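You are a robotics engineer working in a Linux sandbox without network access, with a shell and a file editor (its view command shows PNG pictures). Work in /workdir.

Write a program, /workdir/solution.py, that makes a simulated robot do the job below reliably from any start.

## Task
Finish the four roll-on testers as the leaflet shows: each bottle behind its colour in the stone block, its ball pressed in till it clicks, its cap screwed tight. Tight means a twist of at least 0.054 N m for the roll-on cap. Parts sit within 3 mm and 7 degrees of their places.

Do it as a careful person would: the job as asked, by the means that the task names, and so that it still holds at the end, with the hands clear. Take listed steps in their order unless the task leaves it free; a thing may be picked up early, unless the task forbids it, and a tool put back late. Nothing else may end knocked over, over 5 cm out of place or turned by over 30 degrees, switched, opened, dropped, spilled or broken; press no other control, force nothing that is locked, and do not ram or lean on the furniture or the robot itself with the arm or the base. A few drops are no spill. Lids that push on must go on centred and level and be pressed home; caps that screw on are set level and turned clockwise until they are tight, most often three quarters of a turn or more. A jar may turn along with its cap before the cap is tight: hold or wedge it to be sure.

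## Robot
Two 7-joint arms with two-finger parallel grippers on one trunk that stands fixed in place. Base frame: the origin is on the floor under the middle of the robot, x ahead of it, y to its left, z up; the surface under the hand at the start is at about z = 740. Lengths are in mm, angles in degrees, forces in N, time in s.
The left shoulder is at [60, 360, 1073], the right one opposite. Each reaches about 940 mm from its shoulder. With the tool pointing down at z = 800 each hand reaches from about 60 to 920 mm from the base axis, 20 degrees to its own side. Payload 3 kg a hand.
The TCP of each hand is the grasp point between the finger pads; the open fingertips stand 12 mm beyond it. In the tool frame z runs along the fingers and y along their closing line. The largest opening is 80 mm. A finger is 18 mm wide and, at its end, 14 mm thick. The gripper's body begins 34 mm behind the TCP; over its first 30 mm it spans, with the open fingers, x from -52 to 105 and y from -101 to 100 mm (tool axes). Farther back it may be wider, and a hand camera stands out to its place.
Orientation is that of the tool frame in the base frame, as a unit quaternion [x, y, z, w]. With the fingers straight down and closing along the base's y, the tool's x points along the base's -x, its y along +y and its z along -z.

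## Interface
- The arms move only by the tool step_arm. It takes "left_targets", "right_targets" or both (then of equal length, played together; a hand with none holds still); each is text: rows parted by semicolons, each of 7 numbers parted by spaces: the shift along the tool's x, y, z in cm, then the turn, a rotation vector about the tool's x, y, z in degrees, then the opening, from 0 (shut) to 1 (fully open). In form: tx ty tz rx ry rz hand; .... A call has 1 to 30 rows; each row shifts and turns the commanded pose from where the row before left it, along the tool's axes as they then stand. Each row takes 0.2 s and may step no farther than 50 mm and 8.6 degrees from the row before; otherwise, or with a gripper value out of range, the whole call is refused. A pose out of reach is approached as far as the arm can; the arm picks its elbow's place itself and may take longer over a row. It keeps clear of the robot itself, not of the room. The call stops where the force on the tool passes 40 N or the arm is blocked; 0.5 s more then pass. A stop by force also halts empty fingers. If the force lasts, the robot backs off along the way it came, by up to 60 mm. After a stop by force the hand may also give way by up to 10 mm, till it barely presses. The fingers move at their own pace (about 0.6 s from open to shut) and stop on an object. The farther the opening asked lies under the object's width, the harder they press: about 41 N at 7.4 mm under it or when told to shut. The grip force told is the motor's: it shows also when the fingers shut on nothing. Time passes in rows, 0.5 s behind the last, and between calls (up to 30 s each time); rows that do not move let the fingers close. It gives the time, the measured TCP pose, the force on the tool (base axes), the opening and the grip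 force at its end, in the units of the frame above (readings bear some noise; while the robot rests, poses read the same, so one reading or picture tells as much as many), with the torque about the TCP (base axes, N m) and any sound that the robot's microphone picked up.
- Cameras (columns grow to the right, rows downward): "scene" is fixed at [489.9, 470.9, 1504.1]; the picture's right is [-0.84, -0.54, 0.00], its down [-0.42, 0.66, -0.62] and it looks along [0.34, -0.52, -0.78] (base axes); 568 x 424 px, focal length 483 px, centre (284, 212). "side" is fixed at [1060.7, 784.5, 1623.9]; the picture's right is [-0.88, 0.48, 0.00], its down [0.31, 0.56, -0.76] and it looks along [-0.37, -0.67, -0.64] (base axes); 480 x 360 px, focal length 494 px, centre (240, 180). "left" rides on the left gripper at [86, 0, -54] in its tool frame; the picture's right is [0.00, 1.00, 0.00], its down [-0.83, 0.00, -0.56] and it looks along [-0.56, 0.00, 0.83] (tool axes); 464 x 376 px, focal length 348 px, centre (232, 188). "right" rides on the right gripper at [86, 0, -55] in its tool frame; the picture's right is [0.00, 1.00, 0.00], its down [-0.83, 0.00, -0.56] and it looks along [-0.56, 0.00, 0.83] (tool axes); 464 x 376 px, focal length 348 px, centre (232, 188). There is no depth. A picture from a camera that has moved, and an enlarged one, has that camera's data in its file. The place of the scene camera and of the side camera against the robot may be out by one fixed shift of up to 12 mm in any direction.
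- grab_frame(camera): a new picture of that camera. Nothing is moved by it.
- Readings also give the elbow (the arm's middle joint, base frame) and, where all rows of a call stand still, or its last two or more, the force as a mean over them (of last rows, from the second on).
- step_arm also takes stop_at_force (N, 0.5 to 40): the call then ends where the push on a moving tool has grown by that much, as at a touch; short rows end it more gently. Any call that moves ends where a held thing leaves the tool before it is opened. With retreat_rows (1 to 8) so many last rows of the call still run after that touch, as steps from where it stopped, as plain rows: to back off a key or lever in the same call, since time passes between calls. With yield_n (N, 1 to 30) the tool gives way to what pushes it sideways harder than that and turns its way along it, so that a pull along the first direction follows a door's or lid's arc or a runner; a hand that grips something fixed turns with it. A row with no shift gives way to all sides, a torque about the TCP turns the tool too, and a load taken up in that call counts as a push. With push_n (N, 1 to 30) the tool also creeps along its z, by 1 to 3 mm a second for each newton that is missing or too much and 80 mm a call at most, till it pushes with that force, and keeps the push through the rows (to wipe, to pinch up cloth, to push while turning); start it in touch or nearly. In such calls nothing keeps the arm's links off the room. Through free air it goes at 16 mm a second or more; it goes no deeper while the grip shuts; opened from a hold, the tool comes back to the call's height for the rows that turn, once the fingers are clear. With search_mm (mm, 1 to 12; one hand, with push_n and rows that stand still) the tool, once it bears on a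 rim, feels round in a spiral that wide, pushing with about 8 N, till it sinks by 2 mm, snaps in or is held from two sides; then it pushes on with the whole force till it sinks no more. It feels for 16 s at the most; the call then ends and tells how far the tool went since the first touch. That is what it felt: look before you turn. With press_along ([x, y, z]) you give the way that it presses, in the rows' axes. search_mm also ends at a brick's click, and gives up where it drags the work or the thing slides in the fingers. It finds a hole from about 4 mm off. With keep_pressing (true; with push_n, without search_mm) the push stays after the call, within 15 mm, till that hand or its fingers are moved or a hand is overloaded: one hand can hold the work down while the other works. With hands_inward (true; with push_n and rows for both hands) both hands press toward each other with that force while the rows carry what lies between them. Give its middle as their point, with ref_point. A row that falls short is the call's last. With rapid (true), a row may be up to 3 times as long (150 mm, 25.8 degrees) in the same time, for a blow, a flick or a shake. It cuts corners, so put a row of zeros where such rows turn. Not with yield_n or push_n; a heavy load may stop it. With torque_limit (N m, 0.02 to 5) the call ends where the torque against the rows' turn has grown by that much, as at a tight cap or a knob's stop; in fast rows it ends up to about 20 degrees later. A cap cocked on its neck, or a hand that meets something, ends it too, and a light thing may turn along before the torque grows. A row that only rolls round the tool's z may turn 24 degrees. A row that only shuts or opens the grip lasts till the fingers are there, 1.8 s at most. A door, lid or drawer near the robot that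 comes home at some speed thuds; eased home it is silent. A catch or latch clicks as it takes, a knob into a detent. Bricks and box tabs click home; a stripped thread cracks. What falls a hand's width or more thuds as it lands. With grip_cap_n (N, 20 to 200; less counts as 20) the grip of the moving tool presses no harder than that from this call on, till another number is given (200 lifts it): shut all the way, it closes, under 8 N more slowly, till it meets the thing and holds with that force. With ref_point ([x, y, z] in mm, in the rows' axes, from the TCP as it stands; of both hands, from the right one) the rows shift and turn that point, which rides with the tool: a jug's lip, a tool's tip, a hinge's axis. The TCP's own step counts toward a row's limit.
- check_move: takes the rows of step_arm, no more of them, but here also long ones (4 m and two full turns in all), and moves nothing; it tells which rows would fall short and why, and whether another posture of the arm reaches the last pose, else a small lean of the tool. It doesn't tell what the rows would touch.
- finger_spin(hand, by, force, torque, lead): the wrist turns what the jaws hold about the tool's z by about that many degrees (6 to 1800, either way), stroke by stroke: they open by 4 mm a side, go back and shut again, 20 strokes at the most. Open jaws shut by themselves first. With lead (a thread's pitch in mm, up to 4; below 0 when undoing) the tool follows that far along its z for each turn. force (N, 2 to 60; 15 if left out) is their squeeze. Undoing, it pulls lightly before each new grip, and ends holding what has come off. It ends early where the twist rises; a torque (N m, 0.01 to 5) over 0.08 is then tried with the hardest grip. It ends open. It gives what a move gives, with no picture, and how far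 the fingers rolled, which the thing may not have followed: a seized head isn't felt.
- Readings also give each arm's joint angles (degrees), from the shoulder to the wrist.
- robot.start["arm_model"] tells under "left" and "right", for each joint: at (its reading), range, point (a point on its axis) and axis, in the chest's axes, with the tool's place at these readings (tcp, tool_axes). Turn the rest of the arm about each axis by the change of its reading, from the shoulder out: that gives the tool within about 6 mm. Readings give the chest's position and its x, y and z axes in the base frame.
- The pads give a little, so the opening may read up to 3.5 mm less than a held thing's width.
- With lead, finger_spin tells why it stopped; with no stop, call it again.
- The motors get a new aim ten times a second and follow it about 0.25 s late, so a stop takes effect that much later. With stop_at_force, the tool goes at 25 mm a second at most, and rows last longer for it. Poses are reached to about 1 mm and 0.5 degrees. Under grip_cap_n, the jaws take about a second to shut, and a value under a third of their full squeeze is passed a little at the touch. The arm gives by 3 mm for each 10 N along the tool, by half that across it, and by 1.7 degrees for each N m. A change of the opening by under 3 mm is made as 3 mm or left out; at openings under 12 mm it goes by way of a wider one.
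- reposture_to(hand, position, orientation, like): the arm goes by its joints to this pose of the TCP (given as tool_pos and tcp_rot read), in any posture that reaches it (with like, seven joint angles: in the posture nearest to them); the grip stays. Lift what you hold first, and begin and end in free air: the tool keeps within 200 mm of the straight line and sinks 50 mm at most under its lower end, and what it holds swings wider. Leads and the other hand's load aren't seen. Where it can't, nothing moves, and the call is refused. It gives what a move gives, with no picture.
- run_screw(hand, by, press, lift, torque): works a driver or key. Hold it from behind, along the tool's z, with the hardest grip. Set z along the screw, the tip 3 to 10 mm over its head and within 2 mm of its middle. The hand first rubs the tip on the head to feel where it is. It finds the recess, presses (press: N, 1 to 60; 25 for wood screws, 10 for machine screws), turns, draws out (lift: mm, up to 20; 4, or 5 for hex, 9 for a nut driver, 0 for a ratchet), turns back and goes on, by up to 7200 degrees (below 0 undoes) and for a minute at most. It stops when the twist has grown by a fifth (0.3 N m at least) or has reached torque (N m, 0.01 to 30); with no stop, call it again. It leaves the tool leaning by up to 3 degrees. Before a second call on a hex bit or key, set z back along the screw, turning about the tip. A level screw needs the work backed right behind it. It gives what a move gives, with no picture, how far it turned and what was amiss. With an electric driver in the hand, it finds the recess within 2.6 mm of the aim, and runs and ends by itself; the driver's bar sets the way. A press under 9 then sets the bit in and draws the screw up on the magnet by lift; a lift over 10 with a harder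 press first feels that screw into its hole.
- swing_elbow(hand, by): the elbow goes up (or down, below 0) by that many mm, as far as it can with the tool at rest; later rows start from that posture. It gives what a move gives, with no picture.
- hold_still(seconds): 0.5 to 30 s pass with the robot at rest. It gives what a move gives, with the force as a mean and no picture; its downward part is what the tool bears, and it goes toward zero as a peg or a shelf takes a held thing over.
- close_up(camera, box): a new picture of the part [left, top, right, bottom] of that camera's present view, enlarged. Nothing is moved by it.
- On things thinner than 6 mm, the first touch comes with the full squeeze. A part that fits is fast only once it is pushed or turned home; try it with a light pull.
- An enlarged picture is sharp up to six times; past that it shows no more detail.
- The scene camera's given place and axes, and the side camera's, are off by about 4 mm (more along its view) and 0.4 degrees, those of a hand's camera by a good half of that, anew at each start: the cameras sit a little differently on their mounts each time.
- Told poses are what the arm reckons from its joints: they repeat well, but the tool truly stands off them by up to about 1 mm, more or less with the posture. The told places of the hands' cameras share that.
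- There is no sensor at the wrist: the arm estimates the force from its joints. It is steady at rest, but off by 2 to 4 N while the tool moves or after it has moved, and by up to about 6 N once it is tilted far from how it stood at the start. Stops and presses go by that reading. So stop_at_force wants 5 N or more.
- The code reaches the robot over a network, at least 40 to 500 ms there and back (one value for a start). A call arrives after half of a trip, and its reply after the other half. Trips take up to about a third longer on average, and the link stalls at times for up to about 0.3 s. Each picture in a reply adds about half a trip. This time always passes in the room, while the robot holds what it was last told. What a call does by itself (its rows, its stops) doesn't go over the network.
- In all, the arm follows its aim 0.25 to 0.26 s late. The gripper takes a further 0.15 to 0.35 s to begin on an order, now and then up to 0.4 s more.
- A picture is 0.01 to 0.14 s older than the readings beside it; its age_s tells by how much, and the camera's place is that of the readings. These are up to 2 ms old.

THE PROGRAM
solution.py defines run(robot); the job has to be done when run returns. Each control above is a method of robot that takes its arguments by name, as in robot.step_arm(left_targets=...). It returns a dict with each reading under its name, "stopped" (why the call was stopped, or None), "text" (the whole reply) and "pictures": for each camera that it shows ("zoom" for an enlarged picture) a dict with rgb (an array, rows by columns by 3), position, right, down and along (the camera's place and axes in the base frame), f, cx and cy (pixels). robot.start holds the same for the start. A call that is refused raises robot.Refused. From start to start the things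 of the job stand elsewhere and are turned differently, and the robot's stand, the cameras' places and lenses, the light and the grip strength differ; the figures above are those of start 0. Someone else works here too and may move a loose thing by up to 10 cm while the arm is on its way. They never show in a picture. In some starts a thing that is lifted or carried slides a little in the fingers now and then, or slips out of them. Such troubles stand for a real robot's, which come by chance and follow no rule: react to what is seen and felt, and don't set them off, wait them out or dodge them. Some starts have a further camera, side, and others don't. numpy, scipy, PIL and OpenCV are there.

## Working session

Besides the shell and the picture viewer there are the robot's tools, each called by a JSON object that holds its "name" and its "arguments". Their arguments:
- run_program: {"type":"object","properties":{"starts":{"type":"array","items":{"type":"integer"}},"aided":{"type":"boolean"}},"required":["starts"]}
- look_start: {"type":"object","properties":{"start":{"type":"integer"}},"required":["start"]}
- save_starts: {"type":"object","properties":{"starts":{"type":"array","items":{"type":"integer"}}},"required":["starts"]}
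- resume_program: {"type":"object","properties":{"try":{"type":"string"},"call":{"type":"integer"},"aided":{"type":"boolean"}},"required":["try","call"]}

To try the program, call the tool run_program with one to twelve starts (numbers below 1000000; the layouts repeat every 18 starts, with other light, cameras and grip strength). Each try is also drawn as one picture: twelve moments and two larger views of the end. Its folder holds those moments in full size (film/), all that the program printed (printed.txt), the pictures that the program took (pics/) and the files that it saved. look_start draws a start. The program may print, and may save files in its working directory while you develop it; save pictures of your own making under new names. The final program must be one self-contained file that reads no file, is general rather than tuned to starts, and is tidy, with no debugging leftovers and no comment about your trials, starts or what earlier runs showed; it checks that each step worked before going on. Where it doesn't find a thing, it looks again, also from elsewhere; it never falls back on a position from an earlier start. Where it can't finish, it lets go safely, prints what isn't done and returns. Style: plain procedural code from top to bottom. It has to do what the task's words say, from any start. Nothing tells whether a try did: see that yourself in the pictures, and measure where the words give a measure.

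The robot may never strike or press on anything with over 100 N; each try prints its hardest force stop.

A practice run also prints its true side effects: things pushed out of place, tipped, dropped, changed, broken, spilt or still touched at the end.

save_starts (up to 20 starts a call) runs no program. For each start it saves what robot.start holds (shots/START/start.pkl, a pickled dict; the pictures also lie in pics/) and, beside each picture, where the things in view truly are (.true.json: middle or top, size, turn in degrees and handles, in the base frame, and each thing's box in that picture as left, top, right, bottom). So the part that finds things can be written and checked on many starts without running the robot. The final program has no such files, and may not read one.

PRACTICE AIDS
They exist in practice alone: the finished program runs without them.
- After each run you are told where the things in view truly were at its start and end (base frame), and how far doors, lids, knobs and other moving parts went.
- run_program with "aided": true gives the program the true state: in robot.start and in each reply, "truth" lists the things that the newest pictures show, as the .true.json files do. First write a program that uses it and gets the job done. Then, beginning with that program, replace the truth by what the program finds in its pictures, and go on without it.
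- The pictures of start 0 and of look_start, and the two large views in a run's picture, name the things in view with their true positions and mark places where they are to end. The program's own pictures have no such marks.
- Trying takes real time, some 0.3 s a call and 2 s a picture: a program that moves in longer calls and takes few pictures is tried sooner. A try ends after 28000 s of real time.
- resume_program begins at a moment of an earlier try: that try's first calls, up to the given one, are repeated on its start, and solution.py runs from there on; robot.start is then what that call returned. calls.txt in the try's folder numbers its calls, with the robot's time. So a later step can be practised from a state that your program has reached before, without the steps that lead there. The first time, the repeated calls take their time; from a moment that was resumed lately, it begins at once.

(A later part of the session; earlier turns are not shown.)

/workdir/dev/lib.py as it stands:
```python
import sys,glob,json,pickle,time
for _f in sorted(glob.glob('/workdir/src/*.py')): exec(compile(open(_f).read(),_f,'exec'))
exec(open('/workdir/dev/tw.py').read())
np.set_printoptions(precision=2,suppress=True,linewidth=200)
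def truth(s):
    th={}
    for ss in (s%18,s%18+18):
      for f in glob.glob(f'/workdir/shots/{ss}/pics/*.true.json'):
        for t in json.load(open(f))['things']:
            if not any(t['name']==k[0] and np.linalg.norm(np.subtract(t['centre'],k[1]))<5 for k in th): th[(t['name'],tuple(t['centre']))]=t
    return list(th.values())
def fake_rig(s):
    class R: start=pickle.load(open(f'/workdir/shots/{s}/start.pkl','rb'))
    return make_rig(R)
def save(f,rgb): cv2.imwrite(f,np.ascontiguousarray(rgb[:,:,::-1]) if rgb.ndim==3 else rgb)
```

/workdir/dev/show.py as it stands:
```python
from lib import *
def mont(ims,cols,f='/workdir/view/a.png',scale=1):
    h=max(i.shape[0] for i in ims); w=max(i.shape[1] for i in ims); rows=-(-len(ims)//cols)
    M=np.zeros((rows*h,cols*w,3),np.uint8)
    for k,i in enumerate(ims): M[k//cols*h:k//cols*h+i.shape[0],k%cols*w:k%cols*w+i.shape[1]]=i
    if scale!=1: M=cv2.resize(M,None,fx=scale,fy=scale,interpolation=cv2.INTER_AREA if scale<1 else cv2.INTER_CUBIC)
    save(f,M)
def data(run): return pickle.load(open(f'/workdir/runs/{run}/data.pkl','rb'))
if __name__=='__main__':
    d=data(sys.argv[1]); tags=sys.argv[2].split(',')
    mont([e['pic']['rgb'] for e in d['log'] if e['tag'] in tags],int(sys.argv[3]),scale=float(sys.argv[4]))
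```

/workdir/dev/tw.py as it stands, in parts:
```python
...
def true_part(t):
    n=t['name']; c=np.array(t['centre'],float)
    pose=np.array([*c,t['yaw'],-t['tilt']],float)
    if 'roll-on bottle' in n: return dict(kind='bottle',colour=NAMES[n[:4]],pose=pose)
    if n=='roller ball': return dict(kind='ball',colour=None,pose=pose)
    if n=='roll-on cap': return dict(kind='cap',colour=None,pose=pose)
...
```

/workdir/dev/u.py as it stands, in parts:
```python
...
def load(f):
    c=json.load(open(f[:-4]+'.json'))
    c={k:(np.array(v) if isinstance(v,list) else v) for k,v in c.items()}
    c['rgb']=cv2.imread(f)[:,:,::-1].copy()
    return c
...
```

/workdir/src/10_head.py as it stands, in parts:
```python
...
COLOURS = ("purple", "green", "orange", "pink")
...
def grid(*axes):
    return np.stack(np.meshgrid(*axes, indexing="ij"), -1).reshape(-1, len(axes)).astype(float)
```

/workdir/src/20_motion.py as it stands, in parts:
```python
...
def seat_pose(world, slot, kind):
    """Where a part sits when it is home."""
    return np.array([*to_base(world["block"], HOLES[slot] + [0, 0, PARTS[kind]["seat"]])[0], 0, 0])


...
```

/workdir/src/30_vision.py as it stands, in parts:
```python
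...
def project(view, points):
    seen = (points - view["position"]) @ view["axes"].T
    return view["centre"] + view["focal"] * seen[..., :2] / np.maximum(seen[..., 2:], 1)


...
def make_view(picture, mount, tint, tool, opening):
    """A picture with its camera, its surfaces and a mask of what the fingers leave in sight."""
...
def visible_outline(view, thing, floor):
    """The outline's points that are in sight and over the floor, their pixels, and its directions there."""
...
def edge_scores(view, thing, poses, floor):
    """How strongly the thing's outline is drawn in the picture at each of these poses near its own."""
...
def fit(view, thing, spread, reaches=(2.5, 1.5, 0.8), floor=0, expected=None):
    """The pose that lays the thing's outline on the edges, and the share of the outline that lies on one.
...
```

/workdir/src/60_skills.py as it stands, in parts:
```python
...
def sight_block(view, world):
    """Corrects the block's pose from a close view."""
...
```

```bash
cd /workdir; cat src/60_skills.py
```

```text
# ---------------------------------------------------------------- looking round

SURVEY_POSES = [(600, 150, 340, 0, -22), (460, 190, 340, 0, 0), PARKED]
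FURTHER_POSES = [(520, 60, 260, -30, -35), (500, 330, 300, 20, -35), (660, 300, 280, 0, -15), (660, 40, 240, -40, -15)]


def take_view(rig, hand, around=None):
    """A new view from the hand's camera; with around, an enlarged one of the 40 mm round that point of a view."""
    robot, tool, opening = rig["robot"], tool_pose(rig, hand), reading(rig, hand, "opening")
    if around is None:
        picture = robot.grab_frame(camera=hand)["pictures"][hand]
        if rig["tint"][hand] is None:
            rig["tint"][hand] = wood_tint([picture])
        return make_view(picture, rig["mount"][hand], rig["tint"][hand], tool, opening)
    view, point = around
    size = np.array(view["open"].shape[::-1])
    half = size / size[1] * max(25 * view["focal"] / np.linalg.norm(point - view["position"]), 35)
    middle = np.clip(project(view, point), half, size - half)
    picture = robot.close_up(camera=hand, box=[int(edge) for edge in (*middle - half, *middle + half)])["pictures"]["zoom"]
    return make_view(picture, rig["mount"][hand], None, tool, opening)


def views_from(rig, hand, world, poses):
    """Views from those of the poses that the hand can safely take."""
    park(rig, other(hand), world)
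    rig["opening"][hand] = 80.0
    views = []
    for pose in poses:
        if slack(rig, hand, pose) > 0 and clearances(rig, hand, world, pose, 80).min() > 12:
            if can_reach(rig, hand, route(rig, hand, world, tool_pose(rig, hand), pose)):
                travel(rig, hand, world, pose, tolerance=5)
                views.append(take_view(rig, hand))
    return views


def set_up_camera(rig, hand, world, far_views):
    """Finds how the camera really sits on the hand, from views of the block all round."""
    block = world["block"]
    outward = bearing(block[:3] - rig["shoulder"][hand])
    poses = [backed_off(np.array([*block[:3], outward + SIDE[hand] * turn, tilt]), 112)
             for turn, tilt in ((70, 0), (0, 22), (0, -18), (-80, 0), (-150, -15), (-160, 0))]
    mount, block = fit_mount(views_from(rig, hand, world, poses) + far_views, block)
    rig["mount"][hand] = mount
    return block[2] - BLOCK_SIZE[2]


def survey(rig, world):
    """Finds everything on the table, looking from further places while something is missing."""
    views = {hand: [] for hand in HANDS}
    for poses in (SURVEY_POSES, FURTHER_POSES):
        for hand in sorted(HANDS, key=lambda hand: abs(tool_pose(rig, hand)[1])):
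            views[hand] += views_from(rig, hand, world, [mirrored(hand, world, pose) for pose in poses])
        sight = find_furniture(sum(views.values(), []), world)
        if world["block"] is None:
            continue
        if not world["set_up"]:
            world["table"] = np.mean([set_up_camera(rig, hand, world, views[hand]) for hand in HANDS[::-1]])
            world["set_up"] = True
            views = {hand: [mounted(view, rig["mount"][hand]) for view in views[hand]] for hand in HANDS}
            sight = find_furniture(sum(views.values(), []), world)
        find_parts(sight, world)
        if missing_parts(world) <= 0 and world["leaflet"] is not None:
            return
    if world["block"] is None:
        raise Trouble("the block is nowhere to be seen")


def examine(rig, hand, world, part):
    """Takes a close look at a loose part and corrects its pose, a cap's ends included."""
    view = take_view(rig, hand)
    pose, quality = locate(view, part, part["colour"] or part["kind"], 9, ground(world, part["pose"][None, :3])[0] - 0.5)
    if quality < 0.4:
        raise Trouble(f"the {part['kind']} is not where it was seen")
    if part["kind"] == "cap":
        upper, lower = rib_run(view, pose)
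        if lower - upper < 0.4:
            view = take_view(rig, hand, (view, pose[:3]))
            pose = fit(view, dict(part, pose=pose), (1, 1, 0.3, 3 * lies(part), 0), (1, 0.6))[0]
            upper, lower = rib_run(view, pose)
            if upper - lower > (0.15 if lies(part) else 0.4):
                pose[4] = wrap(pose[4] + 180)
            elif lies(part) and lower - upper < 0.15:
                raise Trouble("it does not show which end of the cap is shut")
    part["pose"] = pose


def sight_block(view, world):
    """Corrects the block's pose from a close view."""
    sight = without([view], fitted_parts(world), 2)[0]
    pose, score = best_match([sight], "block", world["block"] + grid((-5, 0, 5), (-5, 0, 5), (0,), (-3, 0, 3), (0,)), 3, 2)
    if score > 0.35:
        pose, quality, _ = fit(sight, dict(kind="block", pose=pose), (3, 3, 0.7, 2, 0),
                               expected=np.array([*pose[:2], world["table"] + BLOCK_SIZE[2], *pose[3:]]))
        if quality > 0.4:
            world["block"] = pose
            return
    raise Trouble("the block is not where it was seen")


def sight_bottle(view, world, slot):
    """The pose of a bottle in the block, from a close view."""
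    bottle = dict(kind="bottle", colour=COLOURS[slot], pose=seat_pose(world, slot, "bottle"))
    others = [part for part in fitted_parts(world) if part["colour"] == COLOURS[slot] and part["kind"] != "bottle"]
    pose, quality = locate(without([view], others, 2)[0], bottle, COLOURS[slot] + " in block", 4, world["block"][2] + 1)
    if quality < 0.35:
        raise Trouble("the bottle is not where it was seen")
    return pose


# ---------------------------------------------------------------- handling parts

def downward(rig, hand):
    return Rotation.from_quat(reading(rig, hand, "tcp_rot")).inv().apply([0, 0, -1]).round(4).tolist()


def feel_to(rig, hand, pose, force):
    """Goes slowly toward a pose till something is felt; tells whether it was."""
    stopped = play(rig, hand, rows_along(rig, hand, between(tool_pose(rig, hand), [pose], 5, 2)), stop_at_force=force)
    check_hold(rig, hand)
    return bool(stopped)


def press(rig, hand, force, rows, **options):
    """Plays rows while pushing straight down; tells whether something clicked."""
    play(rig, hand, rows, push_n=force, press_along=downward(rig, hand), **options)
    check_hold(rig, hand)
    return bool(rig["reply"].get("heard"))


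def holds(rig, hand, kind):
    return -5 < reading(rig, hand, "opening") - 2 * PARTS[kind]["radius"] < 1.5


def check_hold(rig, hand):
    load = rig["load"][hand]
    if load is not None and not holds(rig, hand, load["kind"]):
        raise Trouble(f"the {load['kind']} is not in the fingers")


def lift(rig, hand, rise):
    stopped = play(rig, hand, rows_up(rig, hand, rise, 12))
    check_hold(rig, hand)
    if stopped:
        raise Trouble(f"the {hand} arm was stopped: {stopped}")


def close_on(rig, hand, grasp, load):
    """Brings the open fingers round a part and shuts them on it."""
    if feel_to(rig, hand, grasp, 8) and np.linalg.norm((tool_pose(rig, hand) - grasp)[:3]) > 3:
        raise Trouble(f"the fingers met something on the way to the {load['kind']}")
    set_opening(rig, hand, 0)
    rig["load"][hand] = load
    check_hold(rig, hand)


def let_go(rig, hand):
    kind, rig["load"][hand] = rig["load"][hand]["kind"], None
    set_opening(rig, hand, approach_opening(kind))


def pick_up(rig, world, part, seat):
    """Takes a loose part off its place; gives the plan for it."""
    for _ in range(4):
        plan = choose_plan(rig, world, part, seat)
        hand, planned = plan["hand"], part["pose"]
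        rig["opening"][hand] = approach_opening(part["kind"])
        travel(rig, hand, world, backed_off(plan["grasp"], look_rise(part)), tolerance=2)
        examine(rig, hand, world, part)
        if apart(part["pose"], planned) < 4 and np.abs(wrap(part["pose"] - planned)[3:]).max() < 8:
            break
    else:
        raise Trouble(f"the {part['kind']} shows in another pose at each look")
    grasp, load = grasp_pose(part, *plan["grasp"][3:])
    move(rig, hand, [backed_off(grasp, look_rise(part) - 8)])
    close_on(rig, hand, grasp, load)
    world["loose"] = [each for each in world["loose"] if each is not part]
    lift(rig, hand, 15)
    return plan


def sight_load(rig, hand, view):
    """Corrects the pose of the part in the fingers from a view of it."""


def set_down(rig, hand, world, part, goal, release):
    """Puts the held part on the table."""
    travel(rig, hand, world, backed_off(release, place_rise(part["kind"])), tolerance=2)
    sight_load(rig, hand, take_view(rig, hand))
    load = rig["load"][hand]
    release = release_pose(facing_as(goal, load) if abs(goal[4]) == 90 else goal, load, release[3])
    move(rig, hand, [release + UP * 10], tolerance=2)
    feel_to(rig, hand, release - UP * 4, 5)
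    let_go(rig, hand)
    move(rig, hand, [backed_off(tool_pose(rig, hand), look_rise(part))], tolerance=3)
    world["loose"].append(dict(part, pose=goal, shifted=True))


def aim(rig, hand, world, slot, yaw):
    """Holds the part over its seat and looks at both; gives the tool's pose that would bring it home."""
    kind = rig["load"][hand]["kind"]
    seat = seat_pose(world, slot, kind)
    for _ in range(3):
        waiting = backed_off(release_pose(seat, rig["load"][hand], yaw), place_rise(kind))
        travel(rig, hand, world, waiting, tolerance=2)
        view = take_view(rig, hand)
        sight_load(rig, hand, view)
        view = without([view], [dict(kind=kind, pose=held_pose(tool_pose(rig, hand), rig["load"][hand]))], 3)[0]
        if kind == "bottle":
            sight_block(view, world)
        seat = seat_pose(world, slot, kind)
        if kind != "bottle":
            seat[:2] = sight_bottle(view, world, slot)[:2]
        release = release_pose(seat, rig["load"][hand], yaw)
        if np.abs(backed_off(release, place_rise(kind)) - waiting).max() < 5:
            return release
    raise Trouble(f"the {kind} does not come to rest over its place")


def put_in(rig, hand, world, slot, yaw):
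    """Lowers the held part into or onto its seat; gives the height by which it stays over it."""
    kind = rig["load"][hand]["kind"]
    entry, inside = {"bottle": (HOLE_DEPTH, 11), "ball": (STEM, 6), "cap": (25, THREAD_RISE + 3)}[kind]
    for attempt in range(3):
        release = aim(rig, hand, world, slot, yaw)
        move(rig, hand, [release + UP * (entry + 12), release + UP * (entry + 5)], tolerance=0.6)
        touched = feel_to(rig, hand, release - UP * 3, 6)
        if touched and tool_pose(rig, hand)[2] - release[2] > inside and attempt:
            press(rig, hand, 9, still(2), search_mm=3)
        if touched and tool_pose(rig, hand)[2] - release[2] < inside:
            return release
        lift(rig, hand, entry + 20)
    raise Trouble(f"the {kind} does not go into its place")


def bring(rig, world, kind, slot):
    """Takes a loose part of this kind to a slot; tells whether it clicked there."""
    for _ in range(4):
        parts = [part for part in world["loose"] if part["kind"] == kind and part["colour"] in (None, COLOURS[slot])]
        if not parts:
            raise Trouble(f"no {kind} is to be seen")
        seat = seat_pose(world, slot, kind)
        part = min(parts, key=lambda part: apart(part["pose"], seat) + 300 * lies(part) - 1000 * ("shifted" in part))
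        plan = pick_up(rig, world, part, seat)
        hand = plan["hand"]
        if plan["goal"] is seat:
            break
        set_down(rig, hand, world, part, plan["goal"], plan["release"])
    else:
        raise Trouble(f"the {kind} cannot be brought to its place")
    release = put_in(rig, hand, world, slot, plan["release"][3])
    clicked = kind != "cap" and press(rig, hand, {"bottle": 12, "ball": 28}[kind], still(4))
    world["stacks"][slot][kind] = max(tool_pose(rig, hand)[2] - release[2], 0)
    let_go(rig, hand)
    lift(rig, hand, 10)
    move(rig, hand, [backed_off(tool_pose(rig, hand), 40)], tolerance=3)
    return hand, clicked


def gauge(rig, hand, world, kind, slot):
    """Looks how far a part stands over its seat; gives the part and the view."""
    view = take_view(rig, hand)
    stack = world["stacks"][slot]
    seat = seat_pose(world, slot, kind)
    if kind == "bottle":
        sight_block(view, world)
        seat = seat_pose(world, slot, kind)
    else:
        bottle = sight_bottle(view, world, slot)
        seat[:2] = bottle[:2]
    part = dict(kind=kind, colour=COLOURS[slot], pose=seat + UP * stack[kind])
    floor = world["block"][2] + (1 if kind == "bottle" else 51 if kind == "ball" else 0)
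    poses = seat + grid((-0.7, 0, 0.7), (-0.7, 0, 0.7), np.arange(-2, 16, 0.5), (0,), (0,))
    part["pose"] = poses[edge_scores(view, part, poses, floor).argmax()]
    part["pose"], quality, _ = fit(view, part, (0.15, 0.15, 2, 0, 0), (1.5, 1, 0.7), floor,
                                   np.append(seat[:2], part["pose"][2:]))
    if quality < 0.35:
        raise Trouble(f"the {kind} does not show in its place")
    stack[kind] = part["pose"][2] - seat[2]
    return part, view


def take_hold(rig, world, kind, slot, least):
    """Goes over a part that sits in the block, looks at it and gives the hand, its poses round it and the part."""
    part = dict(kind=kind, pose=seat_pose(world, slot, kind) + UP * world["stacks"][slot][kind])
    hand, poses = twist_arc(rig, world, part, least)
    rig["opening"][hand] = approach_opening(kind)
    travel(rig, hand, world, backed_off(poses[0], look_rise(part)), tolerance=2)
    return hand, poses


def push_home(rig, world, kind, slot):
    """Grips a bottle or a ball that stands too high in its place and presses it down."""
    hand, poses = take_hold(rig, world, kind, slot, 1)
    part = gauge(rig, hand, world, kind, slot)[0]
    grasp, load = grasp_pose(part, *poses[0, 3:])
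    move(rig, hand, [backed_off(grasp, look_rise(part) - 8)])
    close_on(rig, hand, grasp, load)
    press(rig, hand, 30, still(6))
    let_go(rig, hand)
    lift(rig, hand, look_rise(part))
    return hand


def label_shades(view, pose):
    """The colours round the side of a bottle's label that faces the camera."""
    angles = np.radians(bearing(to_frame(pose, view["position"])) + np.arange(-70, 71, 10))
    points = np.stack(np.broadcast_arrays(10 * np.cos(angles), 10 * np.sin(angles), np.arange(-12, 10)[:, None]), -1)
    return view["surfaces"][(*pixels_of(view, to_base(pose, points)), SURFACES.index("pale"))].mean(0)


def screw_tight(rig, world, slot):
    """Turns a cap clockwise while pressing the bottle on its seat, which keeps it from turning along.

    The cap is tight when it is down and has dragged the pressed bottle round with it."""
    hand, poses = take_hold(rig, world, "cap", slot, 4)
    part, view = gauge(rig, hand, world, "cap", slot)
    arc = poses[0, 3] - poses[-1, 3]
    for _ in range(4):
        label = label_shades(view, seat_pose(world, slot, "bottle"))
        wanted = np.clip(world["stacks"][slot]["cap"] / THREAD_RISE, 0, 1) * THREAD_TURN + 140
        strokes = int(np.ceil(wanted / arc))
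        grasp, load = grasp_pose(part, *poses[0, 3:])
        move(rig, hand, [backed_off(grasp, look_rise(part) - 8)])
        for stroke in range(strokes):
            close_on(rig, hand, grasp, load)
            start = tool_pose(rig, hand)
            turn = between(start, [start - [0, 0, 0, wanted / strokes, 0]], 10, 8)
            press(rig, hand, 28, rows_along(rig, hand, turn))
            if start[3] - tool_pose(rig, hand)[3] < wanted / strokes - 10:
                raise Trouble("the hand was held up while it turned the cap")
            let_go(rig, hand)
            grasp[2] = max(grasp[2] - wanted / strokes / THREAD_TURN * THREAD_RISE, seat_pose(world, slot, "cap")[2] + PARTS["cap"]["grip"])
            move(rig, hand, [grasp + UP * 4], tolerance=1)
        move(rig, hand, [backed_off(poses[0], look_rise(part))], tolerance=2)
        part, view = gauge(rig, hand, world, "cap", slot)
        dragged = np.abs(label_shades(view, seat_pose(world, slot, "bottle")) - label).max() > 0.3
        if world["stacks"][slot]["cap"] < 1.5 and dragged:
            return
    raise Trouble("the cap does not screw down")


def finish(rig, world, kind, slot):
    """Does one step for one tester and checks it."""
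    stack, hand, clicked = world["stacks"][slot], None, False
    if kind not in stack:
        hand, clicked = bring(rig, world, kind, slot)
    if kind == "cap":
        screw_tight(rig, world, slot)
        return
    if hand is None or (kind == "ball" and not clicked):
        hand = push_home(rig, world, kind, slot)
    gauge(rig, hand, world, kind, slot)
    if stack[kind] > {"bottle": 2.5, "ball": 1.5}[kind]:
        raise Trouble(f"the {kind} stands {stack[kind]:.1f} mm too high")


def free_hands(rig, world):
    """Puts down what a hand still holds, and lifts both hands clear."""
    for hand in HANDS:
        load = rig["load"][hand]
        if load is not None and holds(rig, hand, load["kind"]):
            part = dict(kind=load["kind"], colour=None, pose=held_pose(tool_pose(rig, hand), load))
            if not any(apart(part["pose"], fitted["pose"]) < 6 and fitted["kind"] == part["kind"] for fitted in fitted_parts(world)):
                lay_aside(rig, hand, world, part)
        if rig["load"][hand] is not None:
            let_go(rig, hand)
        rise = world["table"] + 150 - tool_pose(rig, hand)[2]
        if rise > 0:
            play(rig, hand, rows_up(rig, hand, rise, 20))


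def lay_aside(rig, hand, world, part):
    """Puts the held part on a bare place, standing or lying as the grip allows."""
    load, shape = rig["load"][hand], PARTS[part["kind"]]
    options = []
    for spot in free_spots(world, part):
        goals = [np.array([*spot + [0, 0, shape["length"] / 2], 0, tilt]) for tilt in (0, 180)]
        goals += [np.array([*spot + [0, 0, shape["radius"]], yaw, 90]) for yaw in range(-180, 180, 45)]
        for goal in goals:
            poses, costs = release_options(rig, hand, world, load, goal, [])
            options.append((costs.min(), goal, poses[costs.argmin()]))
    for cost, goal, release in sorted(options, key=lambda option: option[0])[:6]:
        way = route(rig, hand, world, tool_pose(rig, hand), backed_off(release, place_rise(part["kind"])), load)
        if np.isfinite(cost) and can_reach(rig, hand, way + [release]):
            set_down(rig, hand, world, part, goal, release)
            return
    raise Trouble(f"there is no place to put the {part['kind']} down")
```

View /workdir/runs/014_start9/film.png

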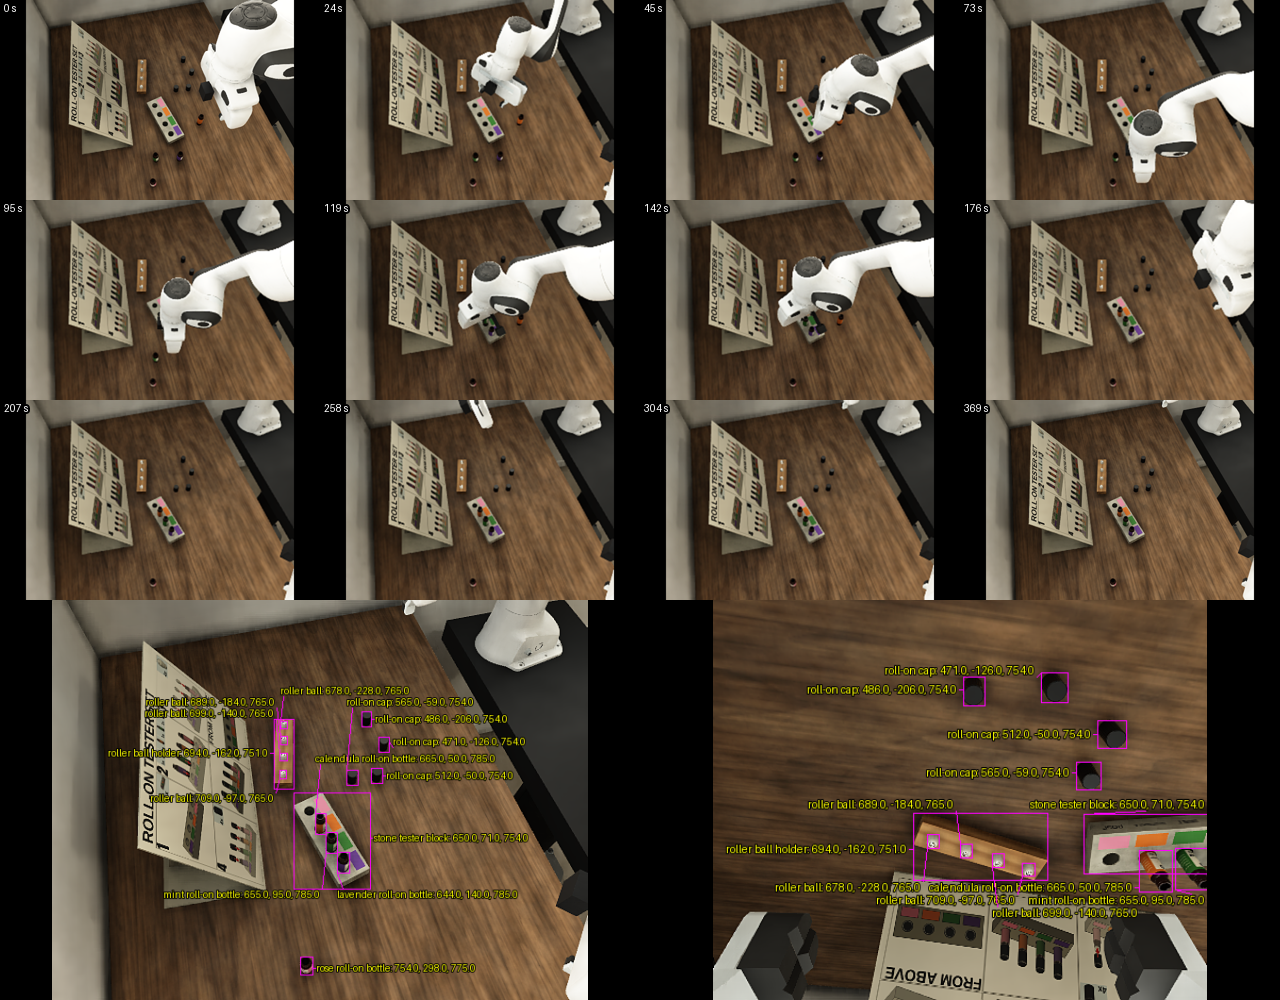

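```bash
cd /workdir/dev; python3 - <<'E'
from show import *
d=data('014_start9')
for e in d['log']:
    if e['tag']!='views_from': print(e['tag'],e['n'],e['hand'],e['tool'],e['opening'])
mont([e['pic']['rgb'] for e in d['log'] if e['tag'] in ('aim','gauge','examine')][:12],3,scale=1)
E
sed -n 195,206p ../runs/014_start9/calls.txt | cut -c1-300
```

```text
examine 56 left [641.3  234.4  838.8  -14.7   -0.24] 34.2
aim 62 left [647.9  141.   845.5  -15.06  -0.02] 19.0
aim 69 left [648.3  141.1  844.4  -15.06  -0.02] 19.0
gauge 78 left [645.4  139.5  843.7  -14.01   0.81] 34.0
examine 81 left [726.2  216.2  838.9  -89.84   0.24] 34.0
aim 87 left [655.7   95.9  844.3  -75.05   0.02] 19.2
aim 94 left [656.4   96.7  845.2  -75.05   0.09] 19.0
gauge 104 left [654.9   95.8  843.4  -75.14   0.09] 34.0
examine 107 left [519.8  118.   838.8  -45.03   0.32] 34.0
aim 113 left [667.4   52.3  846.1  -74.79  -0.07] 19.0
aim 119 left [667.    51.4  845.1  -74.79  -0.2 ] 19.0
gauge 126 left [664.6   49.4  842.2  -75.3    0.02] 34.0
gauge 149 right [666.6   50.8  849.4  149.84  -0.08] 34.5
gauge 172 right [666.7   50.6  849.7  149.98  -0.17] 33.5
gauge 194 right [664.8   52.3  849.8  150.09   0.14] 33.5
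195 253.2 s step_arm
196 253.4 s check_move
197 258.1 s step_arm
198 258.3 s grab_frame
199 258.6 s check_move
200 260.3 s step_arm
201 260.4 s grab_frame
202 260.8 s check_move
203 262.8 s step_arm
204 263.0 s check_move
205 264.8 s step_arm
206 264.9 s grab_frame
```

View /workdir/view/a.png

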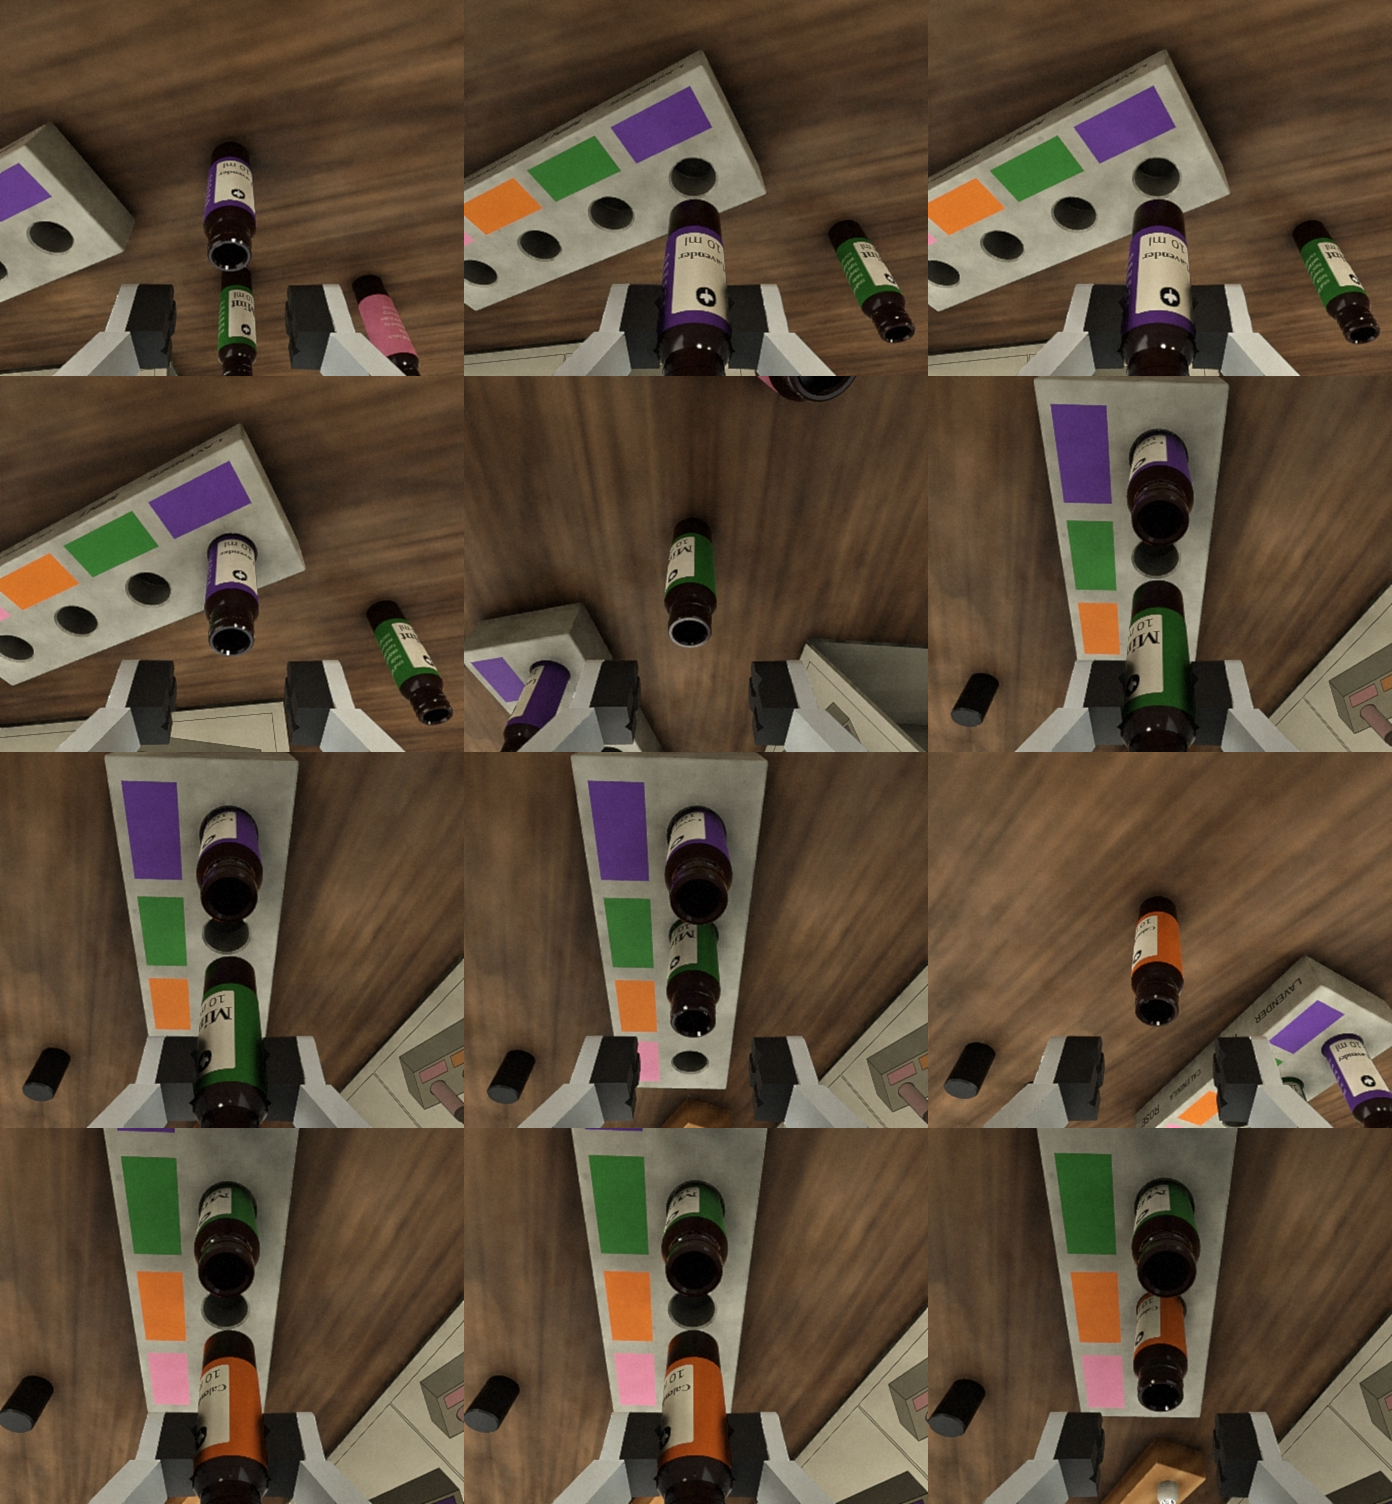

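```bash
cd /workdir; cat dev/build.py; cat > solution.py <<'E'
import numpy as np
def show(r):
    print(r['clock'],[ (k,r[k]) for k in r if 'elbow' in k or 'joint' in k or 'tool_pos' in k], r.get('stopped'))
def run(robot):
    r=robot.hold_still(seconds=0.5); show(r)
    for c in ('scene','side'):
        try: robot.grab_frame(camera=c)
        except Exception as e: print(e)
    r=robot.swing_elbow(hand='right',by=300); show(r); print(r['text'][:300])
    r=robot.swing_elbow(hand='right',by=300); show(r); print(r['text'][:300])
    r=robot.swing_elbow(hand='left',by=300); show(r); print(r['text'][:300])
    print('.\n'*30)
E
```

```text
import sys,glob
def build(extra=(),out='solution.py',skip=()):
    parts=[open(f).read().rstrip('\n') for f in sorted(glob.glob('/workdir/src/*.py')) if not any(k in f for k in skip)]+[open(f).read().rstrip('\n') for f in extra]
    open('/workdir/'+out,'w').write('\n\n\n'.join(parts)+'\n')
if __name__=='__main__': build(sys.argv[1:])
```

{"name": "resume_program", "arguments": {"try": "014_start9", "call": 203}}

```text
start 9: the program ran to its end; ended at 268 s after 6 calls; force stops 0; side effects: none; picture: runs/015_start9/film.png
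truly, at the start (base frame, mm): stone tester block middle [652.0, 71.0, 754.0], turned -77.0 degrees; lavender roll-on bottle middle [640.0, 234.0, 775.0], turned -124.0 degrees; mint roll-on bottle middle [725.0, 216.0, 775.0], turned -133.0 degrees; calendula roll-on bottle middle [520.0, 117.0, 775.0], turned -80.0 degrees; rose roll-on bottle middle [754.0, 298.0, 775.0], turned 130.0 degrees; roller ball middle [709.0, -97.0, 765.0], turned -103.0 degrees; roll-on cap middle [512.0, -50.0, 754.0], turned -126.0 degrees; roller ball middle [699.0, -140.0, 765.0], turned -103.0 degrees; roll-on cap middle [565.0, -59.0, 754.0], turned -71.0 degrees; roller ball middle [689.0, -184.0, 765.0], turned -103.0 degrees; roll-on cap middle [471.0, -126.0, 754.0], turned -93.0 degrees; roller ball middle [678.0, -228.0, 765.0], turned -103.0 degrees; roll-on cap middle [486.0, -206.0, 754.0], turned -110.0 degrees; roller ball holder middle [694.0, -162.0, 751.0], turned -103.0 degrees; roll-on tester leaflet middle [875.0, -75.0, 873.0], turned -95.0 degrees
truly, at the end (base frame, mm): stone tester block middle [650.0, 71.0, 754.0], turned -76.0 degrees; lavender roll-on bottle middle [644.0, 140.0, 785.0], turned -123.0 degrees; mint roll-on bottle middle [655.0, 95.0, 785.0], turned -118.0 degrees; calendula roll-on bottle middle [665.0, 50.0, 785.0], turned -110.0 degrees; rose roll-on bottle middle [754.0, 298.0, 775.0], turned 130.0 degrees; roller ball middle [709.0, -97.0, 765.0], turned -103.0 degrees; roll-on cap middle [512.0, -50.0, 754.0], turned -126.0 degrees; roller ball middle [699.0, -140.0, 765.0], turned -103.0 degrees; roll-on cap middle [565.0, -59.0, 754.0], turned -71.0 degrees; roller ball middle [689.0, -184.0, 765.0], turned -103.0 degrees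; roll-on cap middle [471.0, -126.0, 754.0], turned -93.0 degrees; roller ball middle [678.0, -228.0, 765.0], turned -103.0 degrees; roll-on cap middle [486.0, -206.0, 754.0], turned -110.0 degrees; sage spray bottle middle [530.0, 561.0, 786.0], turned -90.0 degrees; nettle dropper bottle middle [596.0, 561.0, 791.0], turned -112.0 degrees; hawthorn spray bottle middle [596.0, 627.0, 786.0], turned -68.0 degrees
264.0 [('left_tool_pos', [438.5, 398.5, 1060.9]), ('left_joint angles', [19.1, -31.7, -23.5, 148.9, -13.6, 61.1, -39.4]), ('left_elbow', [-25.2, 423.9, 1382.1]), ('right_tool_pos', [456.9, -224.8, 1076.8]), ('right_joint angles', [64.2, -30.3, -41.2, 140.4, -21.6, 65.1, 28.2]), ('right_elbow', [63.0, -478.9, 1377.1])] None
265.9 [('left_tool_pos', [438.5, 398.6, 1060.9]), ('left_joint angles', [19.1, -31.7, -23.5, 148.9, -13.6, 61.1, -39.4]), ('left_elbow', [-25.2, 423.9, 1382.1]), ('right_tool_pos', [456.7, -224.6, 1076.7]), ('right_joint angles', [42.0, -24.2, -21.5, 141.1, -9.9, 62.1, 18.6]), ('right_elbow', [36.0, -421.8, 1392.9])] None
clock: 265.9
left_tool_pos: [438.5, 398.6, 1060.9]
left_tcp_rot: [0.381, 0.925, -0.001, 0.002]
left_ft_force: [-1.4, 0.4, 1.2]
left_torque: [-0.1, -0.17, 0.18]
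left_opening: 79.8
left_grasp_force: 0.0
left_joint angles: [19.1, -31.7, -23.5, 148.9, -13.6, 61.1, -39.4]
left_elbow: [-25.2, 423.9, 1382.
266.8 [('left_tool_pos', [438.6, 398.4, 1060.9]), ('left_joint angles', [19.1, -31.7, -23.5, 148.9, -13.6, 61.1, -39.4]), ('left_elbow', [-25.2, 423.9, 1382.1]), ('right_tool_pos', [456.8, -224.8, 1076.9]), ('right_joint angles', [42.1, -24.2, -21.5, 141.1, -9.9, 62.1, 18.6]), ('right_elbow', [36.0, -423.1, 1392.9])] None
clock: 266.8
left_tool_pos: [438.6, 398.4, 1060.9]
left_tcp_rot: [0.381, 0.925, -0.001, 0.002]
left_ft_force: [-1.3, 0.3, 1.0]
left_torque: [-0.1, -0.17, 0.18]
left_opening: 79.8
left_grasp_force: 0.0
left_joint angles: [19.1, -31.7, -23.5, 148.9, -13.6, 61.1, -39.4]
left_elbow: [-25.2, 423.9, 1382.
268.1 [('left_tool_pos', [438.6, 398.1, 1060.9]), ('left_joint angles', [6.0, -29.6, -11.2, 149.1, -6.1, 60.0, -45.6]), ('left_elbow', [-24.0, 385.1, 1388.1]), ('right_tool_pos', [456.9, -225.0, 1076.8]), ('right_joint angles', [42.1, -24.2, -21.6, 141.1, -9.9, 62.2, 18.6]), ('right_elbow', [36.0, -423.1, 1392.9])] None
clock: 268.1
left_tool_pos: [438.6, 398.1, 1060.9]
left_tcp_rot: [0.382, 0.924, -0.001, 0.002]
left_ft_force: [0.0, 0.6, 1.2]
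left_torque: [-0.05, 0.0, 0.2]
left_opening: 79.8
left_grasp_force: 0.0
left_joint angles: [6.0, -29.6, -11.2, 149.1, -6.1, 60.0, -45.6]
left_elbow: [-24.0, 385.1, 1388.1]
le
.
.
.
.
.
.
.
.
.
.
.
.
.
.
.
.
.
.
.
.
.
.
.
.
.
.
.
.
.
.
```

```bash
cd /workdir; cat > solution.py <<'E'
import numpy as np
def show(r):
    print(r['clock'],[ (k,r[k]) for k in r if ('elbow' in k or 'joint' in k or 'tool_pos' in k) and 'right' in k], r.get('stopped'))
def run(robot):
    r=robot.hold_still(seconds=0.5); show(r)
    j=r['right_joint angles']
    like=[j[0]+j[2],j[1],0,j[3],0,j[5],j[6]]
    r=robot.reposture_to(hand='right',position=r['right_tool_pos'],orientation=r['right_tcp_rot'],like=like); show(r); print(r['text'][-300:])
    r=robot.step_arm(right_targets=';'.join(['0 -4.4 0 0 0 0 1']*4)); show(r)
    print('.\n'*30)
E
cd dev; python3 - <<'E'
from show import *
ims=[]
for s in range(18):
    st=pickle.load(open(f'/workdir/shots/{s}/start.pkl','rb')); p=st['pictures']['scene']
    v=dict(position=np.array(p['position']),axes=np.array([p['right'],p['down'],p['along']]),focal=p['f'],centre=np.array([p['cx'],p['cy']]))
    xs,ys=np.meshgrid(np.arange(1200,100,-5.),np.arange(800,-900,-5.),indexing='ij')
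    px=project(v,np.stack([xs,ys,0*xs+740],-1)).astype(np.float32)
    im=cv2.remap(p['rgb'],px,None,cv2.INTER_LINEAR)
    for y in(-500,-600,-700): cv2.line(im,(int((800-y)/5),0),(int((800-y)/5),400),(255,255,0),1)
    cv2.putText(im,str(s),(2,14),0,0.5,(255,255,0)); ims.append(im)
mont(ims,4)
E
```

```text
(no output)
```

{"name": "resume_program", "arguments": {"try": "014_start9", "call": 203}}

```text
start 9: the program ran to its end; ended at 267 s after 3 calls; force stops 0; side effects: none; picture: runs/016_start9/film.png
truly, at the start (base frame, mm): stone tester block middle [652.0, 71.0, 754.0], turned -77.0 degrees; lavender roll-on bottle middle [640.0, 234.0, 775.0], turned -124.0 degrees; mint roll-on bottle middle [725.0, 216.0, 775.0], turned -133.0 degrees; calendula roll-on bottle middle [520.0, 117.0, 775.0], turned -80.0 degrees; rose roll-on bottle middle [754.0, 298.0, 775.0], turned 130.0 degrees; roller ball middle [709.0, -97.0, 765.0], turned -103.0 degrees; roll-on cap middle [512.0, -50.0, 754.0], turned -126.0 degrees; roller ball middle [699.0, -140.0, 765.0], turned -103.0 degrees; roll-on cap middle [565.0, -59.0, 754.0], turned -71.0 degrees; roller ball middle [689.0, -184.0, 765.0], turned -103.0 degrees; roll-on cap middle [471.0, -126.0, 754.0], turned -93.0 degrees; roller ball middle [678.0, -228.0, 765.0], turned -103.0 degrees; roll-on cap middle [486.0, -206.0, 754.0], turned -110.0 degrees; roller ball holder middle [694.0, -162.0, 751.0], turned -103.0 degrees; roll-on tester leaflet middle [875.0, -75.0, 873.0], turned -95.0 degrees
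truly, at the end (base frame, mm): stone tester block middle [650.0, 71.0, 754.0], turned -76.0 degrees; lavender roll-on bottle middle [644.0, 140.0, 785.0], turned -123.0 degrees; mint roll-on bottle middle [655.0, 95.0, 785.0], turned -118.0 degrees; calendula roll-on bottle middle [665.0, 50.0, 785.0], turned -110.0 degrees; rose roll-on bottle middle [754.0, 298.0, 775.0], turned 130.0 degrees; roller ball middle [709.0, -97.0, 765.0], turned -103.0 degrees; roll-on cap middle [512.0, -50.0, 754.0], turned -126.0 degrees; roller ball middle [699.0, -140.0, 765.0], turned -103.0 degrees; roll-on cap middle [565.0, -59.0, 754.0], turned -71.0 degrees; roller ball middle [689.0, -184.0, 765.0], turned -103.0 degrees; roll-on cap middle [471.0, -126.0, 754.0], turned -93.0 degrees; roller ball middle [678.0, -228.0, 765.0], turned -103.0 degrees; roll-on cap middle [486.0, -206.0, 754.0], turned -110.0 degrees; sage spray bottle middle [530.0, 561.0, 786.0], turned -90.0 degrees; nettle dropper bottle middle [596.0, 561.0, 791.0], turned -112.0 degrees; hawthorn spray bottle middle [596.0, 627.0, 786.0], turned -68.0 degrees
264.0 [('right_tool_pos', [456.9, -224.8, 1076.8]), ('right_joint angles', [64.2, -30.3, -41.2, 140.4, -21.6, 65.1, 28.2]), ('right_elbow', [63.0, -478.9, 1377.1])] None
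265.7 [('right_tool_pos', [457.2, -225.0, 1076.9]), ('right_joint angles', [33.3, -23.1, -13.5, 141.2, -6.0, 61.6, 15.2]), ('right_elbow', [29.0, -403.9, 1394.9])] None
0.5]
right_torque: [-0.06, -0.23, 0.14]
right_opening: 80.0
right_grasp_force: 0.1
right_joint angles: [33.3, -23.1, -13.5, 141.2, -6.0, 61.6, 15.2]
right_elbow: [29.0, -403.9, 1394.9]
chest position: [-0.1, 0.0, 1073.1]
chest axes: [[1.0, 0.0, 0.0], [0.0, 1.0, 0.0], [0.0, 0.0, 1.0]]
stops so far: 1
267.1 [('right_tool_pos', [482.3, -399.1, 1076.9]), ('right_joint angles', [23.2, -24.2, -26.5, 140.2, -11.7, 62.3, -4.3]), ('right_elbow', [17.2, -417.8, 1391.0]), ("right joints allow a turn about the tool's z of", [130.0, -240.0])] None
.
.
.
.
.
.
.
.
.
.
.
.
.
.
.
.
.
.
.
.
.
.
.
.
.
.
.
.
.
.
```

View /workdir/view/a.png

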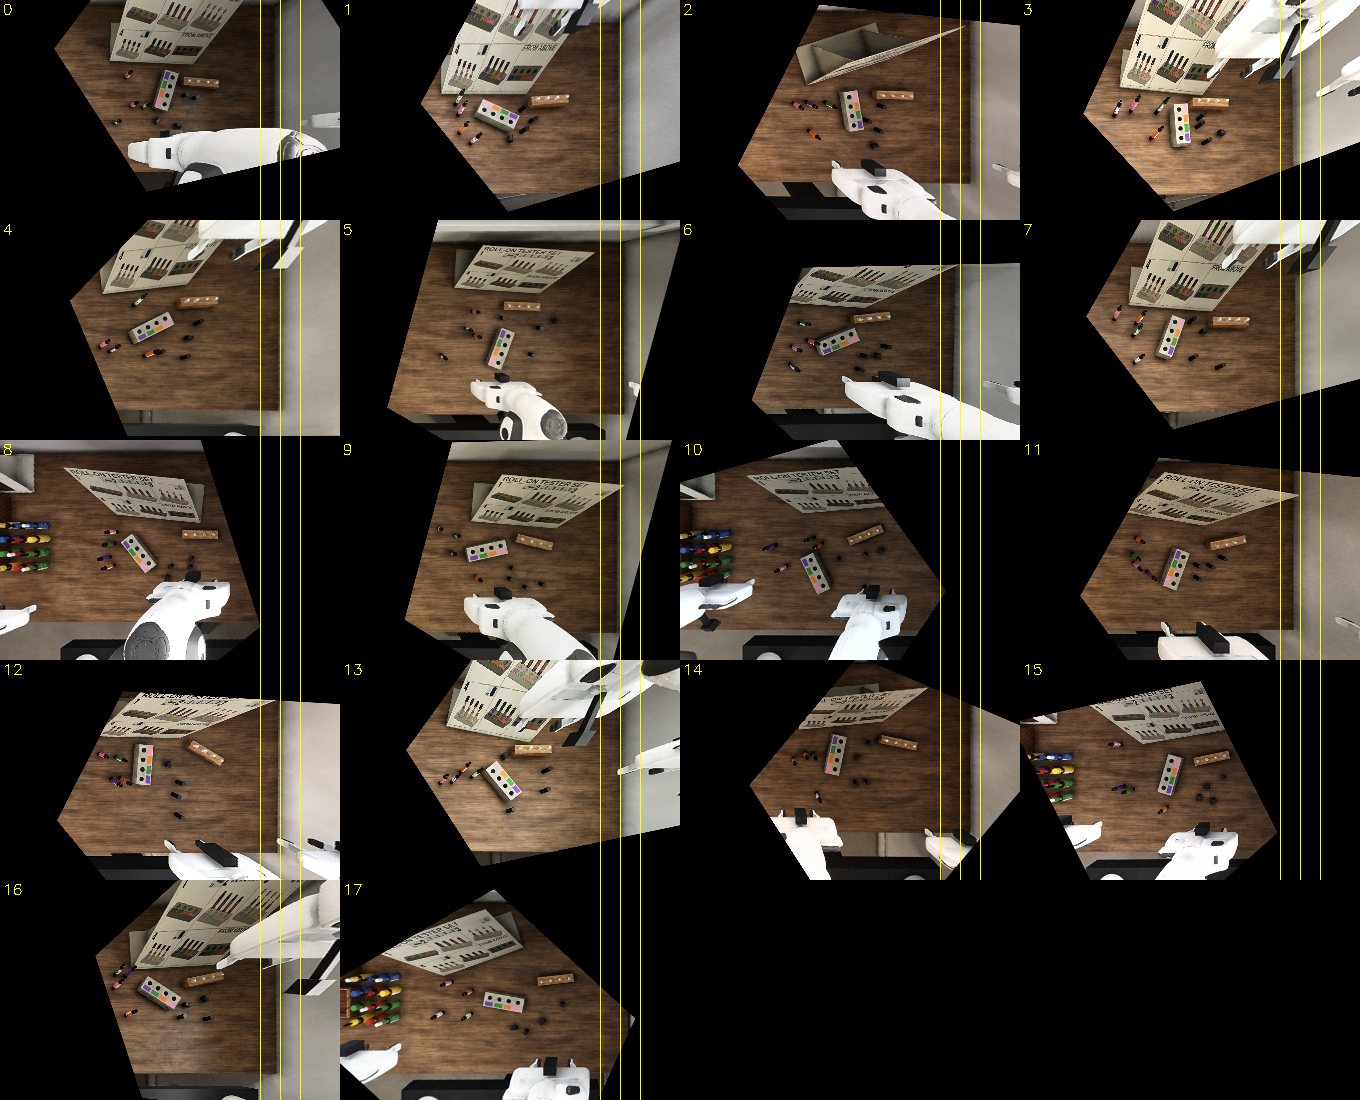

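```bash
cd /workdir/dev; cat >> show.py <<'E'
def view_of(e): return make_view(e['pic'],e['mount'],None if e['zoom'] else e['tint'],e['tool'],e['opening'])
def overlay(view,things,floor=0,scale=2,crop=None):
    im=cv2.resize(view['rgb'].clip(0,255).astype(np.uint8),None,fx=scale,fy=scale,interpolation=cv2.INTER_CUBIC)
    im=(255*(im/255.)**0.7).astype(np.uint8)
    for k,t in enumerate(things):
        try: _,px,_=visible_outline(view,t,floor)
        except Trouble: continue
        for p in px: cv2.circle(im,tuple(int(c) for c in p*scale),1,[(0,255,0),(255,0,0),(0,200,255)][k%3],-1)
    if crop:
        c=(project(view,things[0]['pose'][:3])*scale).astype(int); h=int(crop*scale)
        im=cv2.copyMakeBorder(im,h,h,h,h,0)[max(c[1],0):max(c[1],0)+2*h,max(c[0],0):max(c[0],0)+2*h]
    return im
E
python3 - <<'E'
from show import *
d=data('014_start9'); ims=[]
for e in d['log']:
    if e['tag']=='gauge' and e['n'] in(78,104,149,172):
        v=view_of(e); w=e['world']; slot={78:0,104:1}.get(e['n'],2)
        sight_block(v,w); seat=seat_pose(w,slot,'bottle'); part=dict(kind='bottle',pose=seat); floor=w['block'][2]+1
        poses = seat + grid((-0.7, 0, 0.7), (-0.7, 0, 0.7), np.arange(-2, 16, 0.5), (0,), (0,))
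        p=dict(part,pose=poses[edge_scores(v, part, poses, floor).argmax()])
        pose,q,_=fit(v,p,(0.15,0.15,2,0,0),(1.5,1,.7),floor,np.append(seat[:2],p['pose'][2:]))
        pose2,q2,_=fit(v,part,(2,2,1,0,0),(2.5,1.5,1,.7),floor)
        print(e['n'],seat,pose,q,pose2,q2,[t['centre']+[t['tilt']] for t in e['truth'] if (true_part(t) or {}).get('colour')==COLOURS[slot]])
        ims.append(overlay(v,[dict(part,pose=pose)],floor,2.5,70))
mont(ims,4)
E
```

```text
78 [645.56 140.67 784.81   0.     0.  ] [645.52 140.5  785.53  -0.     0.  ] 0.5880184673954494 [646.28 140.05 784.55   0.     0.  ] 0.7058556197322317 [[644.0, 140.0, 785.0, 0]]
104 [656.3   95.96 785.49   0.     0.  ] [656.21  95.93 786.09  -0.     0.  ] 0.41618529469744137 [656.1   94.67 785.14   0.     0.  ] 0.776658717149123 [[655.0, 95.0, 785.0, 0]]
149 [666.07  50.07 785.69   0.     0.  ] [666.04  50.03 786.07  -0.     0.  ] 0.24860026341681657 [664.89  49.81 785.39   0.     0.  ] 0.8220458822808536 [[665.0, 50.0, 785.0, 0]]
172 [666.08  50.01 785.75   0.     0.  ] [666.06  49.97 786.13  -0.     0.  ] 0.24309868936980913 [664.86  49.76 785.41   0.     0.  ] 0.8121448278619777 [[665.0, 50.0, 785.0, 0]]
```

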